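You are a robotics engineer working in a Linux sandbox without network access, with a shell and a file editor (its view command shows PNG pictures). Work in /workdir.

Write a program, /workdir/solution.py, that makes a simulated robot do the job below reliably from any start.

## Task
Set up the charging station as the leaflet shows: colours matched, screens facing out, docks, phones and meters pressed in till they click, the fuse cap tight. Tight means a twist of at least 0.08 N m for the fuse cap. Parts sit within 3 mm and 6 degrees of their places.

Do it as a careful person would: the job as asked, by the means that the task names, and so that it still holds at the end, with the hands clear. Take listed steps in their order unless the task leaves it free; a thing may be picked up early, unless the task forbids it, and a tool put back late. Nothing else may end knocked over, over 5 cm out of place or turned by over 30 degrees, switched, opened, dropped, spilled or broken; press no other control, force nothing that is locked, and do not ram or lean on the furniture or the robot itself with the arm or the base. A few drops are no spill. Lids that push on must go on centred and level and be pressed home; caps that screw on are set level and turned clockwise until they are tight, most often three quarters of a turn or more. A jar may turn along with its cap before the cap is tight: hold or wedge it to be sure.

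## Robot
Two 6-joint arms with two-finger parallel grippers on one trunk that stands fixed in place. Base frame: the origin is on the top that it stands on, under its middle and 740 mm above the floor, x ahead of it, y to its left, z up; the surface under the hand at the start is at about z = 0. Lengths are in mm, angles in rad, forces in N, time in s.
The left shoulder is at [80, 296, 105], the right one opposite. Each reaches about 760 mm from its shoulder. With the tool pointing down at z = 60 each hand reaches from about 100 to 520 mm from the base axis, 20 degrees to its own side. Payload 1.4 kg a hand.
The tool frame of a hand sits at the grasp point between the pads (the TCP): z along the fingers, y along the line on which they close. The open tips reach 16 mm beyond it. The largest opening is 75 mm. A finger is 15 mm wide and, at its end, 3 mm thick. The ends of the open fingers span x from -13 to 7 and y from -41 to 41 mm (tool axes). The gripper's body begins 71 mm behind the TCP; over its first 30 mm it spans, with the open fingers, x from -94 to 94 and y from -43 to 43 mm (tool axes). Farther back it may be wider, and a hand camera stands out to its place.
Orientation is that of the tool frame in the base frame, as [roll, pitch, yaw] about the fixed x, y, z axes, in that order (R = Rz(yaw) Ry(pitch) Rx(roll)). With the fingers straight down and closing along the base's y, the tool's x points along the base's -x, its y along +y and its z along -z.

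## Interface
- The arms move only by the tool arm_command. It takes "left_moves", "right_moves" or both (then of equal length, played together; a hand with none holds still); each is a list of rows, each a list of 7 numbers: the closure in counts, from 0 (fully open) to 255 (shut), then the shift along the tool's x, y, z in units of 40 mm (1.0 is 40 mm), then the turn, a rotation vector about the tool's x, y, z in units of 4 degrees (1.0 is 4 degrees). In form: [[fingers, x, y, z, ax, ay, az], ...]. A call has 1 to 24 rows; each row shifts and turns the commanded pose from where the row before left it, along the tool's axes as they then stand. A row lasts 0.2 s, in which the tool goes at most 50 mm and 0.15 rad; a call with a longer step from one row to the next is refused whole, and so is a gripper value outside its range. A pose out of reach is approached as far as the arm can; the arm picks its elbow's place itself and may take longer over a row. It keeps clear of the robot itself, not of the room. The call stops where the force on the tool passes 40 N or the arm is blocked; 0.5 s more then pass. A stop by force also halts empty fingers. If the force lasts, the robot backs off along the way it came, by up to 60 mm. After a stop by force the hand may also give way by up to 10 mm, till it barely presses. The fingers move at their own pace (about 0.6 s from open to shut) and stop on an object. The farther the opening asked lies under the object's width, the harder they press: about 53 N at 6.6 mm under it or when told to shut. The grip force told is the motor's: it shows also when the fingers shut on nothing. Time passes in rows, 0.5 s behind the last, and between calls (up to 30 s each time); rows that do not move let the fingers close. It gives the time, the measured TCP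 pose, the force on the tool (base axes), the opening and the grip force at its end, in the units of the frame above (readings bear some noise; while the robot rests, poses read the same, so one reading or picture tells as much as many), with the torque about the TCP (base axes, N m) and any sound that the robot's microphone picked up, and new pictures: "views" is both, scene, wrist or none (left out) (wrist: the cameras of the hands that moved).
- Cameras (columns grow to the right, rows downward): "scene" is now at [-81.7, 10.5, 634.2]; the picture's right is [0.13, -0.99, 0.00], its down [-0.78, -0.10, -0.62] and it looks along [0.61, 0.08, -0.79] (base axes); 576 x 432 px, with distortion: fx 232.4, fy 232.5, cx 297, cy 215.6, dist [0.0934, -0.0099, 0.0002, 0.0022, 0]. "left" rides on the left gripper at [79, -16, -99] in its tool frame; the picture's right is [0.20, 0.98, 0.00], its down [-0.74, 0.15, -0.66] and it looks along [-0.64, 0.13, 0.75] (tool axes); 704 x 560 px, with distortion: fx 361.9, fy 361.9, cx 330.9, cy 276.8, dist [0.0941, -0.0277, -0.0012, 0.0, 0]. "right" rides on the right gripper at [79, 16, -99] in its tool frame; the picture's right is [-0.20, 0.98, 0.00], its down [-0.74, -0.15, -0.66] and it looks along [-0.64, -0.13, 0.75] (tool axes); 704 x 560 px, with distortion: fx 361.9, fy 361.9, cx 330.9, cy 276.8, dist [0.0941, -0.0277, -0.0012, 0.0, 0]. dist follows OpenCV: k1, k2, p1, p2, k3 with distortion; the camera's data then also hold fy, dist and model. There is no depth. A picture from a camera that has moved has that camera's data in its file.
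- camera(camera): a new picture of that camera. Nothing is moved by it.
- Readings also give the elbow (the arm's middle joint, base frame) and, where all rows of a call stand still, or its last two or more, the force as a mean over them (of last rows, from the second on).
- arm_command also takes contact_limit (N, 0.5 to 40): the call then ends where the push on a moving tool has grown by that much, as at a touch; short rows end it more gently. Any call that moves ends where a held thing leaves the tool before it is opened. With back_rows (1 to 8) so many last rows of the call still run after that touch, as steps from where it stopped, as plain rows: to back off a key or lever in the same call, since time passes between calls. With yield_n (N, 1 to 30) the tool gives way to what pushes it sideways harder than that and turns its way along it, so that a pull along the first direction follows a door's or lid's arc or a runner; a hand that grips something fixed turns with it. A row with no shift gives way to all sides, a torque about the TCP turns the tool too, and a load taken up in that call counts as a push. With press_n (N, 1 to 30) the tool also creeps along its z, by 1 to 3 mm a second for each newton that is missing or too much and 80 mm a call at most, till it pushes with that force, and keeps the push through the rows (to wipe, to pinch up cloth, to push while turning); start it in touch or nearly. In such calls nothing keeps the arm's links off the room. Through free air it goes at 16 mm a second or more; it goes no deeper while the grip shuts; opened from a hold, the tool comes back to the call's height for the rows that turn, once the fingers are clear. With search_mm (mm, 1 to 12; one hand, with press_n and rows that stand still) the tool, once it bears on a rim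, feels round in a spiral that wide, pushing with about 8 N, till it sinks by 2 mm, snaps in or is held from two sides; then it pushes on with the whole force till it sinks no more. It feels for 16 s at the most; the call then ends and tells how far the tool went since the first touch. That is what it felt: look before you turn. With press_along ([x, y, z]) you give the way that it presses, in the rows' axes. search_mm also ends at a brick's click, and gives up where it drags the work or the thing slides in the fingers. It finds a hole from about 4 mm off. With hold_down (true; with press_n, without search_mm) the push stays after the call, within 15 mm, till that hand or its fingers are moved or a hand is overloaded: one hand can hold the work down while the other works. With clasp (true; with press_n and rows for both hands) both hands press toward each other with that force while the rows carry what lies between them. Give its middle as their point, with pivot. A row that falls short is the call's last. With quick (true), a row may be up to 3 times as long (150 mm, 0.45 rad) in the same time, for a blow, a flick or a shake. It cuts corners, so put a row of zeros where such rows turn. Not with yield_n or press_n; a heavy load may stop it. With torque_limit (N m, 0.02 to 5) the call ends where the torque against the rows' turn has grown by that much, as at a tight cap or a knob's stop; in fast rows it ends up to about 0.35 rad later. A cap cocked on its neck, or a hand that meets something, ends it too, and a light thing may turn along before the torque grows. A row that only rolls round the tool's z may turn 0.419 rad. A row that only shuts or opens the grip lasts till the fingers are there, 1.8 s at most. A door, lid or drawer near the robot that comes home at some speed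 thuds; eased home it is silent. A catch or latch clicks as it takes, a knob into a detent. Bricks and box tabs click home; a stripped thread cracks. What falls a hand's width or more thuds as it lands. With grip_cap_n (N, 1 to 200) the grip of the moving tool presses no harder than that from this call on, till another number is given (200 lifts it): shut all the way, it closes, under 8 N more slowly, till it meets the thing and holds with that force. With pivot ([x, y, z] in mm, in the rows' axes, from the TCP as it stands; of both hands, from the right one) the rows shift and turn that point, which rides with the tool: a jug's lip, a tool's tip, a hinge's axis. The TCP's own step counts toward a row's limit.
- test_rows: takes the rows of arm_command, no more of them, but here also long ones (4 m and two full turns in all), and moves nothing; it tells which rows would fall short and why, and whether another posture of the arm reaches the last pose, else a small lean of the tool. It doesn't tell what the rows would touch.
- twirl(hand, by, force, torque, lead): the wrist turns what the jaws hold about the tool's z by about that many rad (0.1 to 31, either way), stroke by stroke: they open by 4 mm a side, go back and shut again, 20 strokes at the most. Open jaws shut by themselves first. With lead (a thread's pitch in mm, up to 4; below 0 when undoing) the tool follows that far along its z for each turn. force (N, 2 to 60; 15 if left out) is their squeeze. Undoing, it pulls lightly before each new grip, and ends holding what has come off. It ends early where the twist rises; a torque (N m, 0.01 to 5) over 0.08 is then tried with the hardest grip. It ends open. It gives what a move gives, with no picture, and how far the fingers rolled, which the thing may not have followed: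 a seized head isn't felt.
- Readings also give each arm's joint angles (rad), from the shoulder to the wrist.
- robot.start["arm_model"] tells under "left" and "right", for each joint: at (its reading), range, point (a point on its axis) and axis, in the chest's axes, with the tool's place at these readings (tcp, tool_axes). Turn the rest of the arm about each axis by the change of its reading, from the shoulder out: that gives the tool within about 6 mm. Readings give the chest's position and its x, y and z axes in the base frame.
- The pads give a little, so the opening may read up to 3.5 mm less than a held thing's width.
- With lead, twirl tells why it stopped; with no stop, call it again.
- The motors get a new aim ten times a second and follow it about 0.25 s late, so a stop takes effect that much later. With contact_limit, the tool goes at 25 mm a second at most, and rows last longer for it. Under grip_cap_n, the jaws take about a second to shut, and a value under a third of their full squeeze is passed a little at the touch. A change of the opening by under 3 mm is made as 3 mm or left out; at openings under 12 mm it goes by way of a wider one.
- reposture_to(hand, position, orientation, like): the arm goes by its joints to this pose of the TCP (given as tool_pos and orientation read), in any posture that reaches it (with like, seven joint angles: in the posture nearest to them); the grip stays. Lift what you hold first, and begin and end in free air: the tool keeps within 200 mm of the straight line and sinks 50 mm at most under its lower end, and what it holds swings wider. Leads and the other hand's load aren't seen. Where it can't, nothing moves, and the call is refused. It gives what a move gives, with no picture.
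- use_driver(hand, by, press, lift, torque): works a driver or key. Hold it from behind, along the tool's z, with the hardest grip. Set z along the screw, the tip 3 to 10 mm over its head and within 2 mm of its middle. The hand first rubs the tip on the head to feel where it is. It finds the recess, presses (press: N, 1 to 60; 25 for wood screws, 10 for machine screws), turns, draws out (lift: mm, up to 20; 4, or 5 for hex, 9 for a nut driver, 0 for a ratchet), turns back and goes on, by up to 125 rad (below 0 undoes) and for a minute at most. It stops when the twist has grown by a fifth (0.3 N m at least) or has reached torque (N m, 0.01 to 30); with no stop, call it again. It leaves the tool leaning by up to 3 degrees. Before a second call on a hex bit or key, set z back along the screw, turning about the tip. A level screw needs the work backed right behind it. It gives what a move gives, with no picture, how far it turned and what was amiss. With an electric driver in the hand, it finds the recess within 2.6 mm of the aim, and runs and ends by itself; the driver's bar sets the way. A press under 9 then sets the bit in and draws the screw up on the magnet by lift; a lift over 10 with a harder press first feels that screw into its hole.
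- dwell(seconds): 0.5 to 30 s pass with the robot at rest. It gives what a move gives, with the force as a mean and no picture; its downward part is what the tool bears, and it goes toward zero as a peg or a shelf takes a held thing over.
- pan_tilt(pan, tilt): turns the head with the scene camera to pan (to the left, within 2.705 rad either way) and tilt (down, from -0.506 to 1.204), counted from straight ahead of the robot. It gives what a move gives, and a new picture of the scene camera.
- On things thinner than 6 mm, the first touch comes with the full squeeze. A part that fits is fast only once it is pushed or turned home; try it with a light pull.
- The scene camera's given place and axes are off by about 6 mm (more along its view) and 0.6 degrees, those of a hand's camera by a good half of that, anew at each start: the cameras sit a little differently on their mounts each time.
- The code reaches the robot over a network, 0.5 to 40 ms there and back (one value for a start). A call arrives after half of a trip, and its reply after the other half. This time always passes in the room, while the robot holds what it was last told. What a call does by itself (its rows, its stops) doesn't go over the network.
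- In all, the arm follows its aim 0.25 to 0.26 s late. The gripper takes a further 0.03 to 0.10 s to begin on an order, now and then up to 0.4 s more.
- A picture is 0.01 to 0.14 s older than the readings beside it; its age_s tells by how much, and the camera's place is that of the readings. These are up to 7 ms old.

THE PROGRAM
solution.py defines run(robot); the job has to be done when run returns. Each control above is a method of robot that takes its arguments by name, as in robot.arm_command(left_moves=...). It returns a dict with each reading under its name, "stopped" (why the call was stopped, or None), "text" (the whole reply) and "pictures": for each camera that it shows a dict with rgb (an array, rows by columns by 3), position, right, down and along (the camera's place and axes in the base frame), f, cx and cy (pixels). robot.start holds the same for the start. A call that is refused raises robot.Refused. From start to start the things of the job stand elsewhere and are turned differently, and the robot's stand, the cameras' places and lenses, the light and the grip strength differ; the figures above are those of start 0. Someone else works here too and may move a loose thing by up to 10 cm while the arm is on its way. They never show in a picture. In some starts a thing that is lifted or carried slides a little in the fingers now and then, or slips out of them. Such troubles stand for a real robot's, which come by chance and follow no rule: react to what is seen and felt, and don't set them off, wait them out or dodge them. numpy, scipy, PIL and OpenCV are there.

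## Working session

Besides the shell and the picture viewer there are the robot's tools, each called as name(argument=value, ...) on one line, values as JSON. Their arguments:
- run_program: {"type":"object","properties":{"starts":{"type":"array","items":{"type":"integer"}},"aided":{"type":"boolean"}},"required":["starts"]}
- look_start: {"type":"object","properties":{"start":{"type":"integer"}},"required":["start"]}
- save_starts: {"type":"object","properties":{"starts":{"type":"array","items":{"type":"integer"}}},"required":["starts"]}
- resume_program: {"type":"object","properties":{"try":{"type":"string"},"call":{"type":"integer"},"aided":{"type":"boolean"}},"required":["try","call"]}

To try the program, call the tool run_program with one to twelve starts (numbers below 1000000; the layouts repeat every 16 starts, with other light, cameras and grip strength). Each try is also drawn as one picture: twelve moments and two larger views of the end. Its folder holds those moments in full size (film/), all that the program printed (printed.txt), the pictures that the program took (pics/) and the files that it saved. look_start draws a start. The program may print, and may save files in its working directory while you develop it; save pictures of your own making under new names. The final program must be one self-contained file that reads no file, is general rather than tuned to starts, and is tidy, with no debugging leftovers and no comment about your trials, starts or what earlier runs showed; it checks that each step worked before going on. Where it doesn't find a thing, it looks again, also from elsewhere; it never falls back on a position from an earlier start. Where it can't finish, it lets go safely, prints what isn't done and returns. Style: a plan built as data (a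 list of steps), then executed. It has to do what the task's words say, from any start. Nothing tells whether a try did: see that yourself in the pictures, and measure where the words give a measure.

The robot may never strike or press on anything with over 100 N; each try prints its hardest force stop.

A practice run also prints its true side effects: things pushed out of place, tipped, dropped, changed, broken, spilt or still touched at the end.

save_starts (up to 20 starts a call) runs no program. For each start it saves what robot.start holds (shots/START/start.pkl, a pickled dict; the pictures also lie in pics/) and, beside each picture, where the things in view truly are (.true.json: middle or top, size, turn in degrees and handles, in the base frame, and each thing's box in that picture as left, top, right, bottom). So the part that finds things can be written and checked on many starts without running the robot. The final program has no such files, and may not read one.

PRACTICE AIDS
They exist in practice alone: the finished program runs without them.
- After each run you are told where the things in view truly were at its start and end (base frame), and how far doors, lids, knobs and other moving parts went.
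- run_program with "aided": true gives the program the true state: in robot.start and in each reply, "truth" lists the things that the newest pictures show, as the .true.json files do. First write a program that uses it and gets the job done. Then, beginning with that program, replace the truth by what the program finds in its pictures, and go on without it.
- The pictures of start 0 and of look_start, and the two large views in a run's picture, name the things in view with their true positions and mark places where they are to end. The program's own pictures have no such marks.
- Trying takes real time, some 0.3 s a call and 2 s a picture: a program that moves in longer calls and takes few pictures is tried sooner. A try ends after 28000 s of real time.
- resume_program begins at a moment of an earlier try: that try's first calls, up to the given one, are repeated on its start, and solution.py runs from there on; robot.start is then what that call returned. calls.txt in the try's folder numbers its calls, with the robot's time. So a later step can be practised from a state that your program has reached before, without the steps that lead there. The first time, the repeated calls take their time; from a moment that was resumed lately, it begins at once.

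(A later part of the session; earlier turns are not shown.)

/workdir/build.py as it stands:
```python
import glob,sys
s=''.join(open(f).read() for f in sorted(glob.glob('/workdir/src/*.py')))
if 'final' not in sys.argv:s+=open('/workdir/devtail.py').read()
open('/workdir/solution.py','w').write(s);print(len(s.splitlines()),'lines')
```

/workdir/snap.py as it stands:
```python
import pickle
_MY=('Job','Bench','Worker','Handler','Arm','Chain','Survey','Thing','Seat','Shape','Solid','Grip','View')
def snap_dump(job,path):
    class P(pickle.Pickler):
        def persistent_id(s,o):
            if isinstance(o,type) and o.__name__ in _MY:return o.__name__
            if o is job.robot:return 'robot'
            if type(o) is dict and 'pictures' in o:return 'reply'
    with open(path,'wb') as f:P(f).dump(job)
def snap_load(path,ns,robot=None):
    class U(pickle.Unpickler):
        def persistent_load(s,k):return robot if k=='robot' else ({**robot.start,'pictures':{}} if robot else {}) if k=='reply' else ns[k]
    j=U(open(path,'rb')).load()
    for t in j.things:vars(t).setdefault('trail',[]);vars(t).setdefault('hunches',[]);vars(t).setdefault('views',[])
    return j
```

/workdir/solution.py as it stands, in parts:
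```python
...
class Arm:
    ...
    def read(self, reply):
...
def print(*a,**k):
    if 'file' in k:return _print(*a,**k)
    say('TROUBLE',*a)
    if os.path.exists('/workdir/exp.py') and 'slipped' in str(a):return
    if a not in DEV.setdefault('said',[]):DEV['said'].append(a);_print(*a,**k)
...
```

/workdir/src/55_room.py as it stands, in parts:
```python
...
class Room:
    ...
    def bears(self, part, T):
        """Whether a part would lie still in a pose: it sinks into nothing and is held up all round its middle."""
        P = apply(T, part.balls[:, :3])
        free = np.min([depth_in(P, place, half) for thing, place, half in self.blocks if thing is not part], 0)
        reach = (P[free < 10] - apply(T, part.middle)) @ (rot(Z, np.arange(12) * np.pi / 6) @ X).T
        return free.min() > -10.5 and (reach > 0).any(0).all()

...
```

```bash
cd /workdir; sed -i 's/return free.min() > -10.5 and/return free.min() > -6 and/' src/55_room.py; mv exp.py exp_drop2.py; cat src/00_head.py src/10_geometry.py src/30_models.py src/40_chain.py
```

```text
"""Sets up the charging station: the fuse and its cap, then the back rests, docks, phones and meters.

Things are found by fitting the edges of their shapes to the cameras' pictures. A Kalman filter over these fits keeps
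the poses of all things and the errors of both arms. Each part is carried by the grips that a router picks for it, by
way of other places if need be, and is felt into its seat and pressed home. Job.plan lists the steps; run takes them.
Lengths are in mm, poses are 4 x 4 matrices in the robot's base frame.
"""
import collections
import copy
import functools
import itertools
import re

import cv2
import numpy as np
from scipy.linalg import block_diag
from scipy.spatial import ConvexHull
from scipy.spatial.transform import Rotation

# ---------------------------------------------------------------- geometry

X, Y, Z = np.eye(3)
DOWN = np.diag([-1.0, 1.0, -1.0])


def rot(axis, angle):
    """Rotation matrix (or a stack of them) about a unit axis."""
    return Rotation.from_rotvec(np.multiply.outer(angle, np.asarray(axis, float))).as_matrix()


def pose(p=(0, 0, 0), R=None):
    T = np.eye(4)
    T[:3, 3] = p
    if R is not None:
        T[:3, :3] = R
    return T


def flat_pose(x, y, z, yaw=0.0):
    return pose((x, y, z), rot(Z, yaw))


def inv(T):
    return pose(-T[:3, :3].T @ T[:3, 3], T[:3, :3].T)


def apply(T, P):
    return np.asarray(P, float) @ T[:3, :3].T + T[:3, 3]


def shifted(T, by):
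    return pose(T[:3, 3] + by, T[:3, :3])


def step(d):
    """The pose that a shift and a rotation vector make."""
    return pose(d[:3], Rotation.from_rotvec(d[3:]).as_matrix())


def gap(A, B):
    """Shift and rotation vector from pose A to pose B, in A's axes."""
    D = inv(A) @ B
    return np.r_[D[:3, 3], Rotation.from_matrix(D[:3, :3]).as_rotvec()]


def between(A, B, share):
    return A @ step(gap(A, B) * share)


def yaw_of(T):
    return np.arctan2(T[1, 0], T[0, 0])


def lean_of(T):
    return np.arccos(np.clip(T[2, 2], -1, 1))


def wrap(a):
    return (a + np.pi) % (2 * np.pi) - np.pi


def norm(v):
    return np.linalg.norm(v, axis=-1)


def unit(v):
    v = np.asarray(v, float)
    return v / (norm(v)[..., None] + 1e-12)


def skew(v):
    return np.cross(np.eye(3), v)


def carry_over(T):
    """Turns a small motion of a frame into the motion of a pose T that rides on it."""
    R = T[:3, :3].T
    return np.block([[R, -R @ skew(T[:3, 3])], [np.zeros((3, 3)), R]])


def spread(mm, deg):
    """Covariance of a pose from its standard deviations along and about its axes."""
    return np.diag(np.r_[np.broadcast_to(mm, 3), np.radians(np.broadcast_to(deg, 3))] ** 2)


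class Solid:
    """A convex body: the hull of some points. Its tone tells how its outline shows in a picture."""

    def __init__(self, points, tone=None):
        hull = ConvexHull(np.asarray(points, float))
        self.points, self.tone = hull.points[hull.vertices], tone
        _, first, face = np.unique(hull.equations.round(4) + 0.0, axis=0, return_index=True, return_inverse=True)
        self.planes, face = hull.equations[first], face.ravel()
        ends, sides = [], []
        for i, (corners, others) in enumerate(zip(hull.simplices, hull.neighbors)):
            for k, j in enumerate(others):
                if j > i and face[i] != face[j]:
                    ends.append(hull.points[np.delete(corners, k)])
                    sides.append((face[i], face[j]))
        self.ends, self.sides = np.array(ends), np.array(sides)
        self.middle = (self.points.min(0) + self.points.max(0)) / 2
        self.radius = norm(self.points - self.middle).max()

    def entry(self, eye, P, grow=0.0):
        """At which share of the way from eye to each point P this body begins (1: nowhere), and by which face."""
        n, d = self.planes[:, :3], self.planes[:, 3] - grow
        start, rate = n @ eye + d, (P - eye) @ n.T
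        t = -start / np.where(abs(rate) < 1e-9, 1e-9, rate)
        enter, leave = np.where(rate < -1e-9, t, 0), np.where(rate >= -1e-9, t, 1).min(1)
        return np.where(enter.max(1) < np.minimum(leave, 1), enter.max(1), 1), enter.argmax(1)

    def hides(self, eye, P, grow=0.0):
        """Which of the points P lie behind or in this body, seen from eye."""
        return self.entry(eye, P, grow)[0] < 1


def box(x, y, z, tone=None, bevel=0.0):
    """A block between the given bounds; a number stands for plus and minus that much."""
    bounds = [(-b, b) if np.isscalar(b) else b for b in (x, y, z)]
    corners = np.array(list(itertools.product(*bounds)), float)
    if bevel:
        inward = np.sign(corners.mean(0) - corners) * bevel
        corners = np.concatenate([corners + inward * (1 - axis) for axis in np.eye(3)])
    return Solid(corners, tone)


def rounded(a, b, r, n=3):
    """Outline of a rectangle with half sides a and b and round corners."""
    turns = [(k + i / n) * np.pi / 2 for k in range(4) for i in range(n + 1)]
    signs = np.repeat([(1, 1), (-1, 1), (-1, -1), (1, -1)], n + 1, axis=0)
    return signs * (a - r, b - r) + r * np.c_[np.cos(turns), np.sin(turns)]


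def slab(axis, middle, a, b, half, r, bevel=0.0, tone=None):
    """A plate across the given axis, with round corners and bevelled rims."""
    layers = [(bevel, half), (0, half - bevel)]
    P = [np.insert(rounded(a - cut, b - cut, r - cut), axis, sign * h, axis=1)
         for cut, h in layers for sign in (-1, 1)]
    return Solid(np.concatenate(P) + middle, tone)


def drum(radius, z, tone=None, at=(0, 0), sides=20):
    a = np.arange(sides) * 2 * np.pi / sides
    ring = at + radius * 1.005 * np.c_[np.cos(a), np.sin(a)]
    return Solid([(x, y, h) for x, y in ring for h in z], tone)


# ---------------------------------------------------------------- what the things look like

# A part's frame has its origin in the middle of its foot; set in place, x points away from the robot.
# The station's frame lies on its top, in the middle of the row of coloured labels.
MAT, MAT_EDGE, STATION_TOP = 2.0, -186.0, 36.4
BAYS = dict(zip(COLOURS, (117.0, 39.0, -39.0, -117.0)))
HOLDER = (31.0, -181.0)
HOLES = {"rest": (50.62, 2.25, 25.32, 0.95), "dock": (31.0, 14.22, 20.17, 0.95), "meter": (-25.0, 2.37, 6.13, 1.3)}


def hole_marks(kind, bay):
    x, deep, wide, chamfer = HOLES[kind]
    return frame_marks((x, BAYS[bay], 0), deep * X, wide * Y, "dark", chamfer)


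def label(bay):
    return box(7, (BAYS[bay] - 27, BAYS[bay] + 27), 0.1)


LABELS = Shape([], [m for bay, y in BAYS.items() for m in frame_marks((0, y, 0), 7 * X, 27 * Y, bay)])
HOUSING = Shape([slab(2, (19.2, -18.1, -17.2), 62.3, 180, 17.2, 6.2, 0.4, "any")],
                frame_marks((-43.07, -18.1, -17.4), 10.8 * Z, 165 * Y, "dark"))
FUSE_HOLDER = Shape([drum(9.85, (0, 4), "dark", HOLDER), drum(5.85, (4, 9.5), "dark", HOLDER)])
MOUTHS = Shape([], [m for bay in BAYS for kind in HOLES for m in hole_marks(kind, bay)])
STATION = LABELS + HOUSING + FUSE_HOLDER + MOUTHS
LEAFLET = Shape([Solid([(x + back, y, z) for x, z in ((0, 0), (160, 258))
                        for y in (-213, 213) for back in (0, 2)], "light")])


def dock_shape(colour):
    return Shape([box(14, 20, (0, 20.1), colour, 0.95), box((-14, -3.2), 20, (18, 26.2), colour, 0.95),
                  slab(2, (10, 0, 23.3), 1.25, 4, 3.2, 1, 0, "not " + colour)])


def phone_shape(colour):
    return Shape([slab(0, (0, 0, 62), 29, 62, 5, 8.4, 1, colour)],
                 frame_marks((-5, 0, 62), 58 * Z, 25.75 * Y, "not " + colour, corner=6)
                 + frame_marks((-5, 0, 85.6), 8.2 * Z, 15.3 * Y, "light")
                 + frame_marks((5, -14.3, 106), 10 * Y, 12 * Z, "not " + colour, corner=3))


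REST = Shape([slab(0, (0, 0, 42.5), 25, 42.5, 2, 6.5, 0.5, "any")])
METER = Shape([slab(0, (0, 0, 36.85), 12, 25.25, 6.05, 2.1, 0.9, "any"), box(2.25, 6, (0, 13))],
              frame_marks((-6.05, 0, 35.87), 19.59 * Z, 9.66 * Y, "dark")
              + frame_marks((-6.05, 0, 43.24), 9.58 * Z, 8.1 * Y, "light")
              + frame_marks((0, 0, 62.1), 2.25 * X, 6.12 * Y, "dark"))
METER_PLUG = Shape([box(2.25, 6, (0, 11), "any")])
FUSE = Shape([drum(3.07, (0, 32), "any", sides=12)],
             ring_marks(3.1, 32, "any", on_top=True) + ring_marks(3.07, 26.3, "any") + ring_marks(3.07, 5.7, "any"))
CAP = Shape([Solid(np.r_[drum(10.95, (0, 18.7)).points, drum(9.6, (0, 20)).points], "dark")])

# Each rack: its half length, half width and height, and the feet of the things in it.
RACKS = {
    "phone": ((101, 40, 30), [(52 * k - 78, 0, 6) for k in range(4)]),
    "rest": ((84.3, 34.5, 26), [(44 * k - 66, 0, 6) for k in range(4)]),
    "meter": ((22, 113, 20), [(0, 96 - 48 * k, 8) for k in range(4)] + [(0, -96, 6)]),
}


def rack_shape(kind):
    a, b, h = RACKS[kind][0]
    return Shape([slab(2, (0, 0, h / 2), a, b, h / 2, 5, 0.8, "dark")])


@functools.lru_cache
def finger_shape(opening):
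    """Both fingers, from the tips to where they stop tapering, in the tool frame."""
    tip = [(6.2, 0, 13.6), (6.2, 2.7, 13.6), (-5.45, 0, 13.9), (-5.45, 2.7, 13.9)]
    knee = [(x, y, -10.2) for x in (5.35, -24.55) for y in (0, 7.4)]
    root = [(x, y, -48) for x in (5.8, -49) for y in (0, 22.4)]
    return Shape([Solid([(x, side * (y + opening / 2), z) for x, y, z in part], "dark")
                  for side in (-1, 1) for part in (tip + knee, knee + root)])


PALM = Shape([box((-94, 8), 90, (-105, -44))])


# ---------------------------------------------------------------- kinematics

JOINTS = [0, 1, 3, 4, 5, 6]
STRAIGHT = 0.3  # an elbow that is bent less than this does not move smoothly


class Chain:
    """The six joints of one arm. Every method takes a stack of joint angles or poses."""

    def __init__(self, start, side):
        model = start["arm_model"][side]
        axes, origin = np.array(start["chest axes"]), np.array(start["chest position"])
        self.home, self.range = np.array(model["at"])[JOINTS], np.array(model["range"])[JOINTS]
        self.points = np.array(model["point"])[JOINTS] @ axes + origin
        self.axes = unit(np.array(model["axis"])[JOINTS] @ axes)
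        self.tool = pose(np.array(model["tcp"]) @ axes + origin,
                         Rotation.from_matrix((np.array(model["tool_axes"]) @ axes).T).as_matrix())
        p, a = self.points, self.axes
        wrist = p[5] + a[5] * ((p[4] - p[5]) @ a[5])
        self.wrist, self.roll_axis = apply(inv(self.tool), wrist), a[5] @ self.tool[:3, :3]
        self.bearing = np.arctan2(-a[1, 0], a[1, 1])
        self.links = [self.in_plane(v, self.bearing) for v in np.diff([*p[:4], wrist], axis=0)]
        self.bend_axis = self.in_plane(a[4], self.bearing)
        self.handed = np.sign(np.cross(a[1], a[5]) @ a[4])

    @staticmethod
    def in_plane(v, bearing):
        return v[..., 0] * np.cos(bearing) + v[..., 1] * np.sin(bearing) - 1j * v[..., 2]

    def forward(self, q):
        """The tool's poses, and a point on each joint's axis with that axis."""
        q = np.atleast_2d(q)
        R, shift, points, axes = np.eye(3)[None], np.zeros((1, 3)), [], []
        for p, a, angle in zip(self.points, self.axes, (q - self.home).T):
            at = R @ p + shift
            R = R @ rot(a, angle)
            shift = at - R @ p
            points.append(R @ p + shift)
            axes.append(R @ a)
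        T = np.tile(np.eye(4), (len(q), 1, 1))
        T[:, :3, :3], T[:, :3, 3] = R, shift
        return T @ self.tool, np.stack(points, 1), np.stack(axes, 1)

    def jacobian(self, q, at=(0, 0, 0)):
        """Shift of a point of the tool and turn of the tool, in base axes, for each joint."""
        T, points, axes = self.forward(q)
        lever = (T[:, :3, :3] @ np.asarray(at, float) + T[:, :3, 3])[:, None] - points
        return np.concatenate([np.cross(axes, lever), axes], 2).transpose(0, 2, 1)

    def own_weight(self, q):
        """Torque of the arm's weight about each joint, in N m."""
        T, p, axes = self.forward(q)
        on_tool = [T[:, :3, :3] @ v + T[:, :3, 3] for v in (self.wrist, self.wrist * (1, 1, 0.55))]
        masses = zip((1.3, 1.0, 0.45, 0.4, 0.7), [(p[:, 1] + p[:, 2]) / 2, (p[:, 2] + p[:, 3]) / 2, p[:, 4], *on_tool])
        return sum((np.cross(centre[:, None] - p, -9.81e-3 * kg * Z) * axes).sum(2) * (np.arange(6) <= k + 1)
                   for k, (kg, centre) in enumerate(masses))

    def inverse(self, T):
        """Joint angles, elbow up, and by how much they stay within their ranges (below 0: out of reach)."""
        T = np.reshape(T, (-1, 4, 4))
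        R, a = T[:, :3, :3], self.axes
        shoulder, upper, fore, hand = self.links
        wrist = T[:, :3, 3] + R @ self.wrist - self.points[0]
        bearing = np.arctan2(wrist[:, 1], wrist[:, 0])
        across = np.stack([-np.sin(bearing), np.cos(bearing), 0 * bearing], 1)
        pitch = np.angle(self.in_plane(self.handed * np.cross(across, R @ self.roll_axis), bearing) / self.bend_axis)
        span = self.in_plane(wrist, bearing) - hand * np.exp(1j * pitch) - shoulder
        cosine = (abs(span) ** 2 - abs(upper) ** 2 - abs(fore) ** 2) / (2 * abs(upper * fore))
        crook = np.arccos(np.clip(cosine, -1, 1))
        elbow = crook - np.angle(fore / upper)
        lift = np.angle(span / (upper + fore * np.exp(1j * elbow)))
        swing = bearing - self.bearing
        rest = (rot(Z, swing) @ rot(a[1], pitch)).transpose(0, 2, 1) @ R @ self.tool[:3, :3].T
        v = rest @ a[5]
        bend = np.arctan2(v @ np.cross(a[4], a[5]), v @ a[5])
        v = rot(a[4], -bend) @ rest @ a[4]
        roll = np.arctan2(v @ np.cross(a[5], a[4]), v @ a[4])
        q = self.home + np.stack([swing * a[0, 2], lift, elbow, pitch - lift - elbow, bend, roll], 1)
        q = self.range.mean(1) + wrap(q - self.range.mean(1))
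        return q, np.minimum(self.margin(q), 0.4 * (crook - STRAIGHT) + np.minimum(1 - abs(cosine), 0))

    def margin(self, q):
        return np.minimum(q - self.range[:, 0], self.range[:, 1] - q).min(-1)

    def crook(self, q):
        """How far the elbow is bent."""
        return q[..., 2] - self.home[2] + np.angle(self.links[2] / self.links[1])

    def limited(self, q):
        """Joint angles within their ranges, with the arm drawn in where the elbow would be all but straight."""
        q = q + np.maximum(STRAIGHT - 0.07 - self.crook(q), 0)[..., None] * (0, -0.5, 1, -0.5, 0, 0)
        return np.clip(q, self.range[:, 0] + 0.004, self.range[:, 1] - 0.004)


def tool_axes(yaw, tilt):
    """Fingers down, heading along yaw and tipped forward by tilt (both in degrees)."""
    return rot(Z, np.radians(yaw)) @ rot(Y, -np.radians(tilt)) @ DOWN
```

```bash
cd /workdir; cat src/45_arm.py src/50_survey.py
```

```text
# ---------------------------------------------------------------- moving an arm

# Per joint: N m per rad; the lag by friction in rad, unloaded and per N m; the bend in rad per N m; the play in rad.
STIFFNESS = np.array([78, 78, 78, 10, 10, 10.0])
FRICTION = np.array([[6, 3.6, 3.6, 9.9, 10.5, 10.5], [0, 1.95, 1.95, 3.5, 5, 0]]) / 1000
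SAG = np.array([0, 1, 5, 10, 5, 5]) / 1000
BACKLASH = np.array([3.3, 0.8, 0.4, 1.1, 2.4, 2.1]) / 1000
SHOULDER, WRIST = np.array([[0, 1, 0, 0, 0, 0], [0, 0, 0, 1, 1, 0]])
WIDEST = 75.0
PINCH, FINGERTIP = np.array([(-1.0, 0.0, 6.0), (-6.0, 0.0, 15.0)])
PHONE_WEIGHT = 1.3


class Trouble(Exception):
    """Something did not go as planned. part is one that cannot be had for now."""

    def __init__(self, text, part=None):
        super().__init__(text)
        self.part = part


class Arm:
    """One arm. q is what its motors read and told what they were told; errors turn q into the true angles."""

    def __init__(self, robot, side):
        self.robot, self.side, self.chain = robot, side, Chain(robot.start, side)
        self.errors = np.array([np.zeros(6), SAG, BACKLASH, np.zeros(6)])
        self.slack, self.closure, self.clicked = np.zeros(6), 0.0, False
        self.held = self.in_hand = self.hold_doubt = self.width = None
        self.read(robot.start)
        self.told = self.q.copy()
        self.gains = View(robot.start["pictures"][side]).gains
        self.nominal_mount = inv(self.chain.forward(self.q)[0][0]) @ View(robot.start["pictures"][side]).T
        self.mount, self.mount_support = self.nominal_mount, 0.5
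        y, heading = (380, 15) if side == "left" else (-320, 0)
        self.parked = self.solve(pose((220, y, 280), tool_axes(heading, 45)))[0][0]

    def read(self, reply):
        self.reply = reply
        value = lambda name: np.array(reply[f"{self.side}_{name}"], float)
        q = value("joint angles")[JOINTS]
        told = pose(value("tool_pos"), Rotation.from_euler("xyz", value("orientation")).as_matrix())
        T, noise = self.chain.forward(q)[0][0], np.repeat([0.12, 0.0006], 3)
        J = self.chain.jacobian(q)[0] / noise[:, None]
        miss = (gap(T, told).reshape(2, 3) @ T[:3, :3].T).ravel() / noise
        self.q = q + np.linalg.solve(J.T @ J + np.eye(6) / 0.0006 ** 2, J.T @ miss)
        self.opening = float(value("finger_gap"))

    def load(self, q):
        """Torque of the held part's weight about each joint, in N m."""
        if self.held is None or self.held.kind != "phone":
            return np.zeros_like(np.atleast_2d(q))
        return -PHONE_WEIGHT / 1000 * self.chain.jacobian(q, apply(self.in_hand, self.held.middle))[:, 2]

    def droop(self, q):
        """How far the joints give way to the weight that the motors do not make up for."""
        return (self.load(q) + 0.03 * self.chain.own_weight(q)) / STIFFNESS

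    def friction(self, q):
        return FRICTION[0] + FRICTION[1] * abs(self.chain.own_weight(q) + self.load(q))

    @property
    def aim(self):
        """Where the motors would come to rest without friction."""
        return self.told + self.droop(self.told)[0]

    def error_terms(self, q, slack):
        """What each kind of error (offset, sag, backlash, local rest) is multiplied with."""
        q = np.atleast_2d(q)
        return np.stack([np.ones_like(q), self.chain.own_weight(q) + self.load(q), -slack + 0 * q, np.ones_like(q)], 1)

    def true_angles(self, q, slack):
        return q + (self.error_terms(q, slack) * self.errors).sum(1)

    def motor_angles(self, true, slack=0.0):
        return true - (self.error_terms(true, slack) * self.errors).sum(1)

    @property
    def angles(self):
        return self.true_angles(self.q, self.slack)[0]

    @property
    def tool(self):
        return self.chain.forward(self.angles)[0][0]

    @property
    def foot(self):
        """The point that pushes, in the tool frame."""
        return self.in_hand[:3, 3] if self.held else PINCH

    def blinds(self):
        """What hides things from the hand's camera, as (shape, pose in the hand, margin)."""
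        hand = [(finger_shape(round(self.opening)) + PALM, np.eye(4), 1.5)]
        return hand + [(self.held.shape, self.in_hand, 1.5)] if self.held else hand

    def solve(self, T):
        """True joint angles for tool poses, and how far their motors stay from the ends of their ranges."""
        true, margin = self.chain.inverse(T)
        return true, np.minimum(margin + 0.02, self.chain.margin(true - self.errors[0]))

    def send(self, aims, opening=None, look=False, **options):
        """Plays one row for each of the aims. Gives why the arm was stopped, if it was."""
        aims = np.asarray(aims)
        if opening is not None:
            self.closure = float(np.clip(255 * (1 - opening / WIDEST), 0, 255))
        told = self.chain.limited(aims - self.droop(aims))
        for first in range(0, len(aims), 24):
            part = slice(first, first + 24)
            poses = self.chain.forward(np.r_[[self.told], told[part]])[0]
            rows = [[self.closure, *(gap(A, B) / np.repeat([40, np.radians(4)], 3)).tolist()]
                    for A, B in zip(poses, poses[1:])]
            views = "wrist" if look and part.stop >= len(aims) else "none"
            before = self.q
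            self.take(self.robot.arm_command(**{self.side + "_moves": rows}, views=views, **options))
            stopped = self.reply["stopped"] or ("out of reach" if "out of reach" in self.reply["text"] else None)
            self.track_slack(before, [] if stopped else aims[part])
            self.told = self.q.copy() if stopped else told[part][-1]
            if self.has_lost():
                raise Trouble(f"the {self.held.name} slipped out of the hand")
            if stopped:
                return stopped
        return None

    def has_lost(self):
        return self.held is not None and self.opening < self.width - 3.5

    def track_slack(self, start, aims):
        """Notes on which side of its backlash each joint lies, from how far it has gone since it last turned round."""
        at, way, lag = start, np.zeros(6), self.friction(self.q)[0]
        for aim in aims:
            dragged = np.clip(at, aim - lag, aim + lag)
            back = (dragged - at) * way < 0
            self.slack = np.clip(self.slack + back * (at - start) / BACKLASH, -1, 1)
            start, way, at = np.where(back, at, start), np.where(dragged == at, way, dragged - at), dragged
        self.slack = np.clip(self.slack + (self.q - start) / np.maximum(BACKLASH, 0.0015), -1, 1)

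    def take(self, reply):
        self.read(reply)
        heard = " ".join(line for line in reply["text"].lower().splitlines() if line.startswith("heard"))
        for sound in re.findall("snap|click|pop", heard):
            self.clicked = sound != "pop"

    def rows(self, path, pace=1.0):
        """Aims along a path of aims, at a share of full speed, starting and ending gently."""
        path = np.asarray(path)
        pieces = np.maximum(np.ceil(abs(np.diff(path, axis=0)).max(1) / 0.03).astype(int), 1)
        path = np.concatenate([np.linspace(a, b, n, endpoint=False) for a, b, n in zip(path, path[1:], pieces)]
                              + [path[-1:]])
        T = self.chain.forward(path)[0]
        turn = Rotation.from_matrix(T[:-1, :3, :3].transpose(0, 2, 1) @ T[1:, :3, :3]).magnitude()
        shift, swing = norm(np.diff(T[:, :3, 3], axis=0)), abs(np.diff(path, axis=0)).max(1)
        cost = np.r_[0, np.cumsum(np.max([shift / 45, turn / 0.135, swing / 0.2], 0) + 1e-9)]
        for count in itertools.count(1):
            rising, falling = 0.4 * np.arange(1, count + 1), 0.12 * 2.2 ** np.arange(count)[::-1].clip(0, 9)
            speeds = np.minimum(pace, np.minimum(rising, falling))
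            if speeds.sum() >= cost[-1]:
                marks = np.cumsum(speeds) / speeds.sum() * cost[-1]
                return np.stack([np.interp(marks, cost, column) for column in path.T], 1)

    def lead(self, path):
        """Aims for true joint angles: each motor that has to move leads by what friction takes."""
        way, trail, aims = np.zeros(6), self.angles, []
        for true, motor, lag in zip(path, self.motor_angles(path), self.friction(path)):
            moves = abs(true - trail) > 0.0012
            way, trail = np.where(moves, np.sign(true - trail), way), np.where(moves, true, trail)
            aims.append(np.where(way, motor + way * (lag + self.errors[2]), self.q))
        return np.array(aims)

    def play(self, aims, rest=1, **options):
        """Sends aims, splitting steps that are too long."""
        T = self.chain.forward(np.r_[[self.aim], aims])[0]
        steps = [gap(A, B) for A, B in zip(T, T[1:])]
        counts = [int(max(norm(d[:3]) / 47, norm(d[3:]) / 0.14)) + 1 for d in steps]
        aims = np.concatenate([np.linspace(a, b, n + 1)[1:] for a, b, n in zip([self.aim, *aims], aims, counts)])
        return self.send(np.r_[aims, np.tile(aims[-1], (rest, 1))], **options)

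    def follow(self, path, pace=1.0, **options):
        """Moves through true joint angles."""
        return self.play(self.lead(self.rows(np.r_[[self.angles], np.reshape(path, (-1, 6))], 0.85 * pace)), **options)

    def line(self, goal):
        """Joint angles along the tool's straight way to a pose. At a joint's end it leans, but keeps its way."""
        here = self.tool
        count = int(max(norm(gap(here, goal)[:3]) / 12, norm(gap(here, goal)[3:]) / 0.1)) + 1
        T = np.array([between(here, goal, (k + 1) / count) for k in range(count)])
        q, margin = self.solve(T)
        for _ in range(3 * (margin.min() < 0)):
            q = np.clip(q, *(self.chain.range + self.errors[0][:, None] + (0.01, -0.01)).T)
            miss = (T - self.chain.forward(q)[0])[:, :3] @ np.r_[self.foot, 1]
            q[:, :3] += (np.linalg.pinv(self.chain.jacobian(q, self.foot)[:, :3, :3], 0.1) @ miss[..., None])[..., 0]
        return q

    def comes_free(self, goal, pace, within):
        """Goes straight to a pose. Says whether the hand got at least half way there, and was not held back."""
        far = norm(gap(self.tool, goal)[:3])
        stopped = self.follow(self.line(goal), pace)
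        return stopped == "out of reach" or norm(gap(self.tool, goal)[:3]) < max(far / 2, within)

    def reach(self, goal, within=1.5):
        """Goes slowly to a nearby pose, and once more if the pinch is not there."""
        for _ in range(2):
            if self.follow(self.line(goal), 0.2) or norm(apply(goal, PINCH) - apply(self.tool, PINCH)) < within:
                break

    def sight(self, point):
        """The turns of the shoulder and of two wrist joints that bring the foot to a point."""
        J = self.chain.jacobian(self.angles, self.foot)[0, :3] * (SHOULDER + WRIST)
        return np.linalg.pinv(J) @ (point - apply(self.tool, self.foot))

    def steer(self, point):
        """Turns the wrist until the shoulder alone can lower the foot on to a point."""
        for _ in range(6):
            turn = self.sight(point) * WRIST
            way = np.sign(turn) * (abs(turn) > 0.003)
            if not way.any():
                return
            lag = np.clip((self.aim - self.q) * way, *np.outer((1, 1.6), self.friction(self.q)))
            self.send([self.q + way * (abs(turn) + lag + BACKLASH * (1 - way * self.slack))] * 2)

    def lower(self, point, beyond, **options):
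        """Lowers the foot by the shoulder alone, while friction holds the other joints."""
        turn, lag = self.sight(point - beyond * Z), self.friction(self.q)[0]
        return self.play([self.q + (share * turn + lag) * SHOULDER for share in (0.3, 0.55, 0.8, 1)], **options)

    def press(self, true, pushes, **options):
        """Aims at joint angles and so far beyond them that the foot gives each of the pushes in turn.

        A push is a force in N and a twist about the vertical in N m.
        """
        J, lag = self.chain.jacobian(true, self.foot)[0], self.friction(true)
        torques = np.reshape(pushes, (-1, 4)) @ np.r_[J[:3] / 1000, J[5:]]
        bends = (1 / STIFFNESS + self.errors[1]) * torques + np.tanh(torques / (2 * lag * STIFFNESS)) * lag
        return self.play(self.motor_angles(true) + bends, **options)

    def set_fingers(self, opening, **options):
        return self.send([self.aim], opening, **options)

    def settle(self):
        """Aims the motors where they stand. That ends any push, and the drift that the rows gather."""
        told = self.chain.limited(self.q - self.droop(self.q)[0])
        T = self.chain.forward(told)[0][0]
        try:
            self.take(self.robot.reposture_to(hand=self.side, position=T[:3, 3].tolist(),
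                                              orientation=Rotation.from_matrix(T[:3, :3]).as_euler("xyz").tolist(),
                                              like=np.insert(told, 2, 0).tolist()))
            self.told = told
        except self.robot.Refused:
            self.play([self.q])


# ---------------------------------------------------------------- calibration

# Per joint: the doubt of its offset, its sag, its backlash and the local rest.
ERROR_DOUBT = np.array([[35, 25, 25, 50, 40, 70], [0.1, 1.5, 2.5, 6, 6, 3],
                        [1.2, 1, 1, 1.2, 1.2, 1.2], [2.5, 2, 2.5, 4, 4, 4]]) / 1000
HEAD_DOUBT, HEAD_TURN = spread((5, 5, 9), 0.6), spread(1.0, 0.15)


class Survey:
    """A Kalman filter over the errors of both arms and of the head camera, and over the poses of all things."""

    def __init__(self, arms, things):
        self.arms, self.things, self.head = arms, things, np.zeros(6)
        self.cov = block_diag(*map(self.first_doubt, arms), HEAD_DOUBT, np.zeros((6 * len(things),) * 2))
        sizes = [ERROR_DOUBT.size] * len(arms) + [6] * (len(things) + 1)
        self.slot = {key: np.arange(end - size, end)
                     for key, size, end in zip([*arms, None, *things], sizes, np.cumsum(sizes))}
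        self.last = {arm: arm.q for arm in arms}

    @staticmethod
    def first_doubt(arm):
        """The joints may be far off, but in such a way that the fingertips are not."""
        cov = np.diag(ERROR_DOUBT.ravel() ** 2)
        H = np.tile(arm.chain.jacobian(arm.q)[0, :3], 4) * arm.error_terms(arm.q, 0.0).ravel()
        return cov - cov @ H.T @ np.linalg.solve(H @ cov @ H.T + np.diag([14, 14, 6]) ** 2, H @ cov)

    def put(self, thing, T, cov, on=None):
        """Starts afresh with a thing at T, give or take cov. It shares the doubt of what it stands on."""
        own, base = self.slot[thing], self.slot[on]
        A = carry_over(inv(on.T) @ T) if on else np.zeros((6, 6))
        shared = A @ self.cov[base]
        self.cov[own], self.cov[:, own] = shared, shared.T
        self.cov[np.ix_(own, own)] = shared[:, base] @ A.T + cov
        thing.T = T

    def save(self):
        return self.cov.copy(), [thing.T for thing in self.things]

    def restore(self, saved):
        """Takes back what has been put since saving."""
        self.cov = saved[0].copy()
        for thing, T in zip(self.things, saved[1]):
            thing.T = T

    def view(self, picture, arm=None):
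        """A view from the head or an arm as it stands. The arm's local error fades with the way that it has gone."""
        view = View(picture, arm.gains if arm else None)
        view.arm = arm
        if arm:
            local, keep = self.slot[arm][-6:], (0.6 if arm.held else 0.93) * np.exp(-norm(arm.q - self.last[arm]) / 0.6)
            self.cov[local] *= keep
            self.cov[:, local] *= keep
            self.cov[local, local] += (1 - keep ** 2) * ERROR_DOUBT[-1] ** 2
            arm.errors[-1] *= keep
            view.q, view.terms, self.last[arm] = arm.q, arm.error_terms(arm.q, arm.slack)[0], arm.q
        else:
            self.cov[np.ix_(self.slot[None], self.slot[None])] += HEAD_TURN
        self.locate(view)
        return view

    def locate(self, view):
        """Sets the view's pose, and how it moves with each of its errors."""
        arm = view.arm
        if not arm:
            view.T, view.slopes = view.read @ step(self.head), np.eye(6)
            return
        true = view.q + (view.terms * arm.errors).sum(0)
        tool = arm.chain.forward(true)[0][0]
        view.T = tool @ arm.mount
        J = block_diag(view.T[:3, :3].T, view.T[:3, :3].T) @ arm.chain.jacobian(true, arm.mount[:3, 3])[0]
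        view.slopes = np.tile(J, 4) * view.terms.ravel()
        view.blinds = [(shape, tool @ T, grow) for shape, T, grow in arm.blinds()]

    def slopes(self, view, thing):
        """How the pose that a thing has in a view changes with the unknowns."""
        H = np.zeros((6, len(self.cov)))
        H[:, self.slot[view.arm]] = -carry_over(inv(view.T) @ thing.T) @ view.slopes
        H[:, self.slot[thing]] = np.eye(6)
        return H

    def doubt(self, view, thing):
        H = self.slopes(view, thing)
        return H @ self.cov @ H.T

    def sway(self, thing, against):
        """The doubt in mm of a thing's place on the bench, measured from another."""
        H = np.c_[np.eye(6), -carry_over(inv(against.T) @ thing.T)][:2]
        both = np.r_[self.slot[thing], self.slot[against]]
        return np.sqrt(abs(np.trace(H @ self.cov[np.ix_(both, both)] @ H.T)))

    def learn(self, view, thing, fit):
        weight = np.linalg.solve(np.eye(6) + fit.info @ thing.roughness, fit.info)
        seen, done = inv(view.T) @ fit.T, np.zeros(len(self.cov))
        for _ in range(3):
            H = self.slopes(view, thing)
            gain = self.cov @ H.T @ np.linalg.solve(np.eye(6) + weight @ H @ self.cov @ H.T, weight)
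            change = gain @ (gap(thing.T, view.T @ seen) + H @ done) - done
            done += change
            self.head = self.head + change[self.slot[None]]
            for arm in self.arms:
                arm.errors = arm.errors + change[self.slot[arm]].reshape(-1, 6)
            for other in self.things:
                other.T = None if other.T is None else other.T @ step(change[self.slot[other]])
            self.locate(view)
        self.cov -= gain @ H @ self.cov
        self.cov = (self.cov + self.cov.T) / 2
```

```bash
cd /workdir; rm -rf src_042; cp -r src src_042; python build.py final; cp solution.py final_v2.py; wc -l solution.py; awk 'length>120' solution.py | wc -l; grep -nE "open\(|pickle|truth|import os|DEV|start [0-9]|trial" solution.py; python -m pyflakes solution.py 2>/dev/null || python - <<'E'
import ast,re,collections
s=open('/workdir/solution.py').read();t=ast.parse(s)
names=collections.Counter(re.findall(r'\w+',s))
for n in ast.walk(t):
    if isinstance(n,(ast.FunctionDef,ast.ClassDef)) and names[n.name]<2 and not n.name.startswith('__'):print('unused',n.name)
for n in t.body:
    if isinstance(n,ast.Assign):
        for x in ast.walk(n.targets[0]):
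            if isinstance(x,ast.Name) and names[x.id]<2:print('unused',x.id)
E
```

```text
2622 lines
2622 solution.py
0
```

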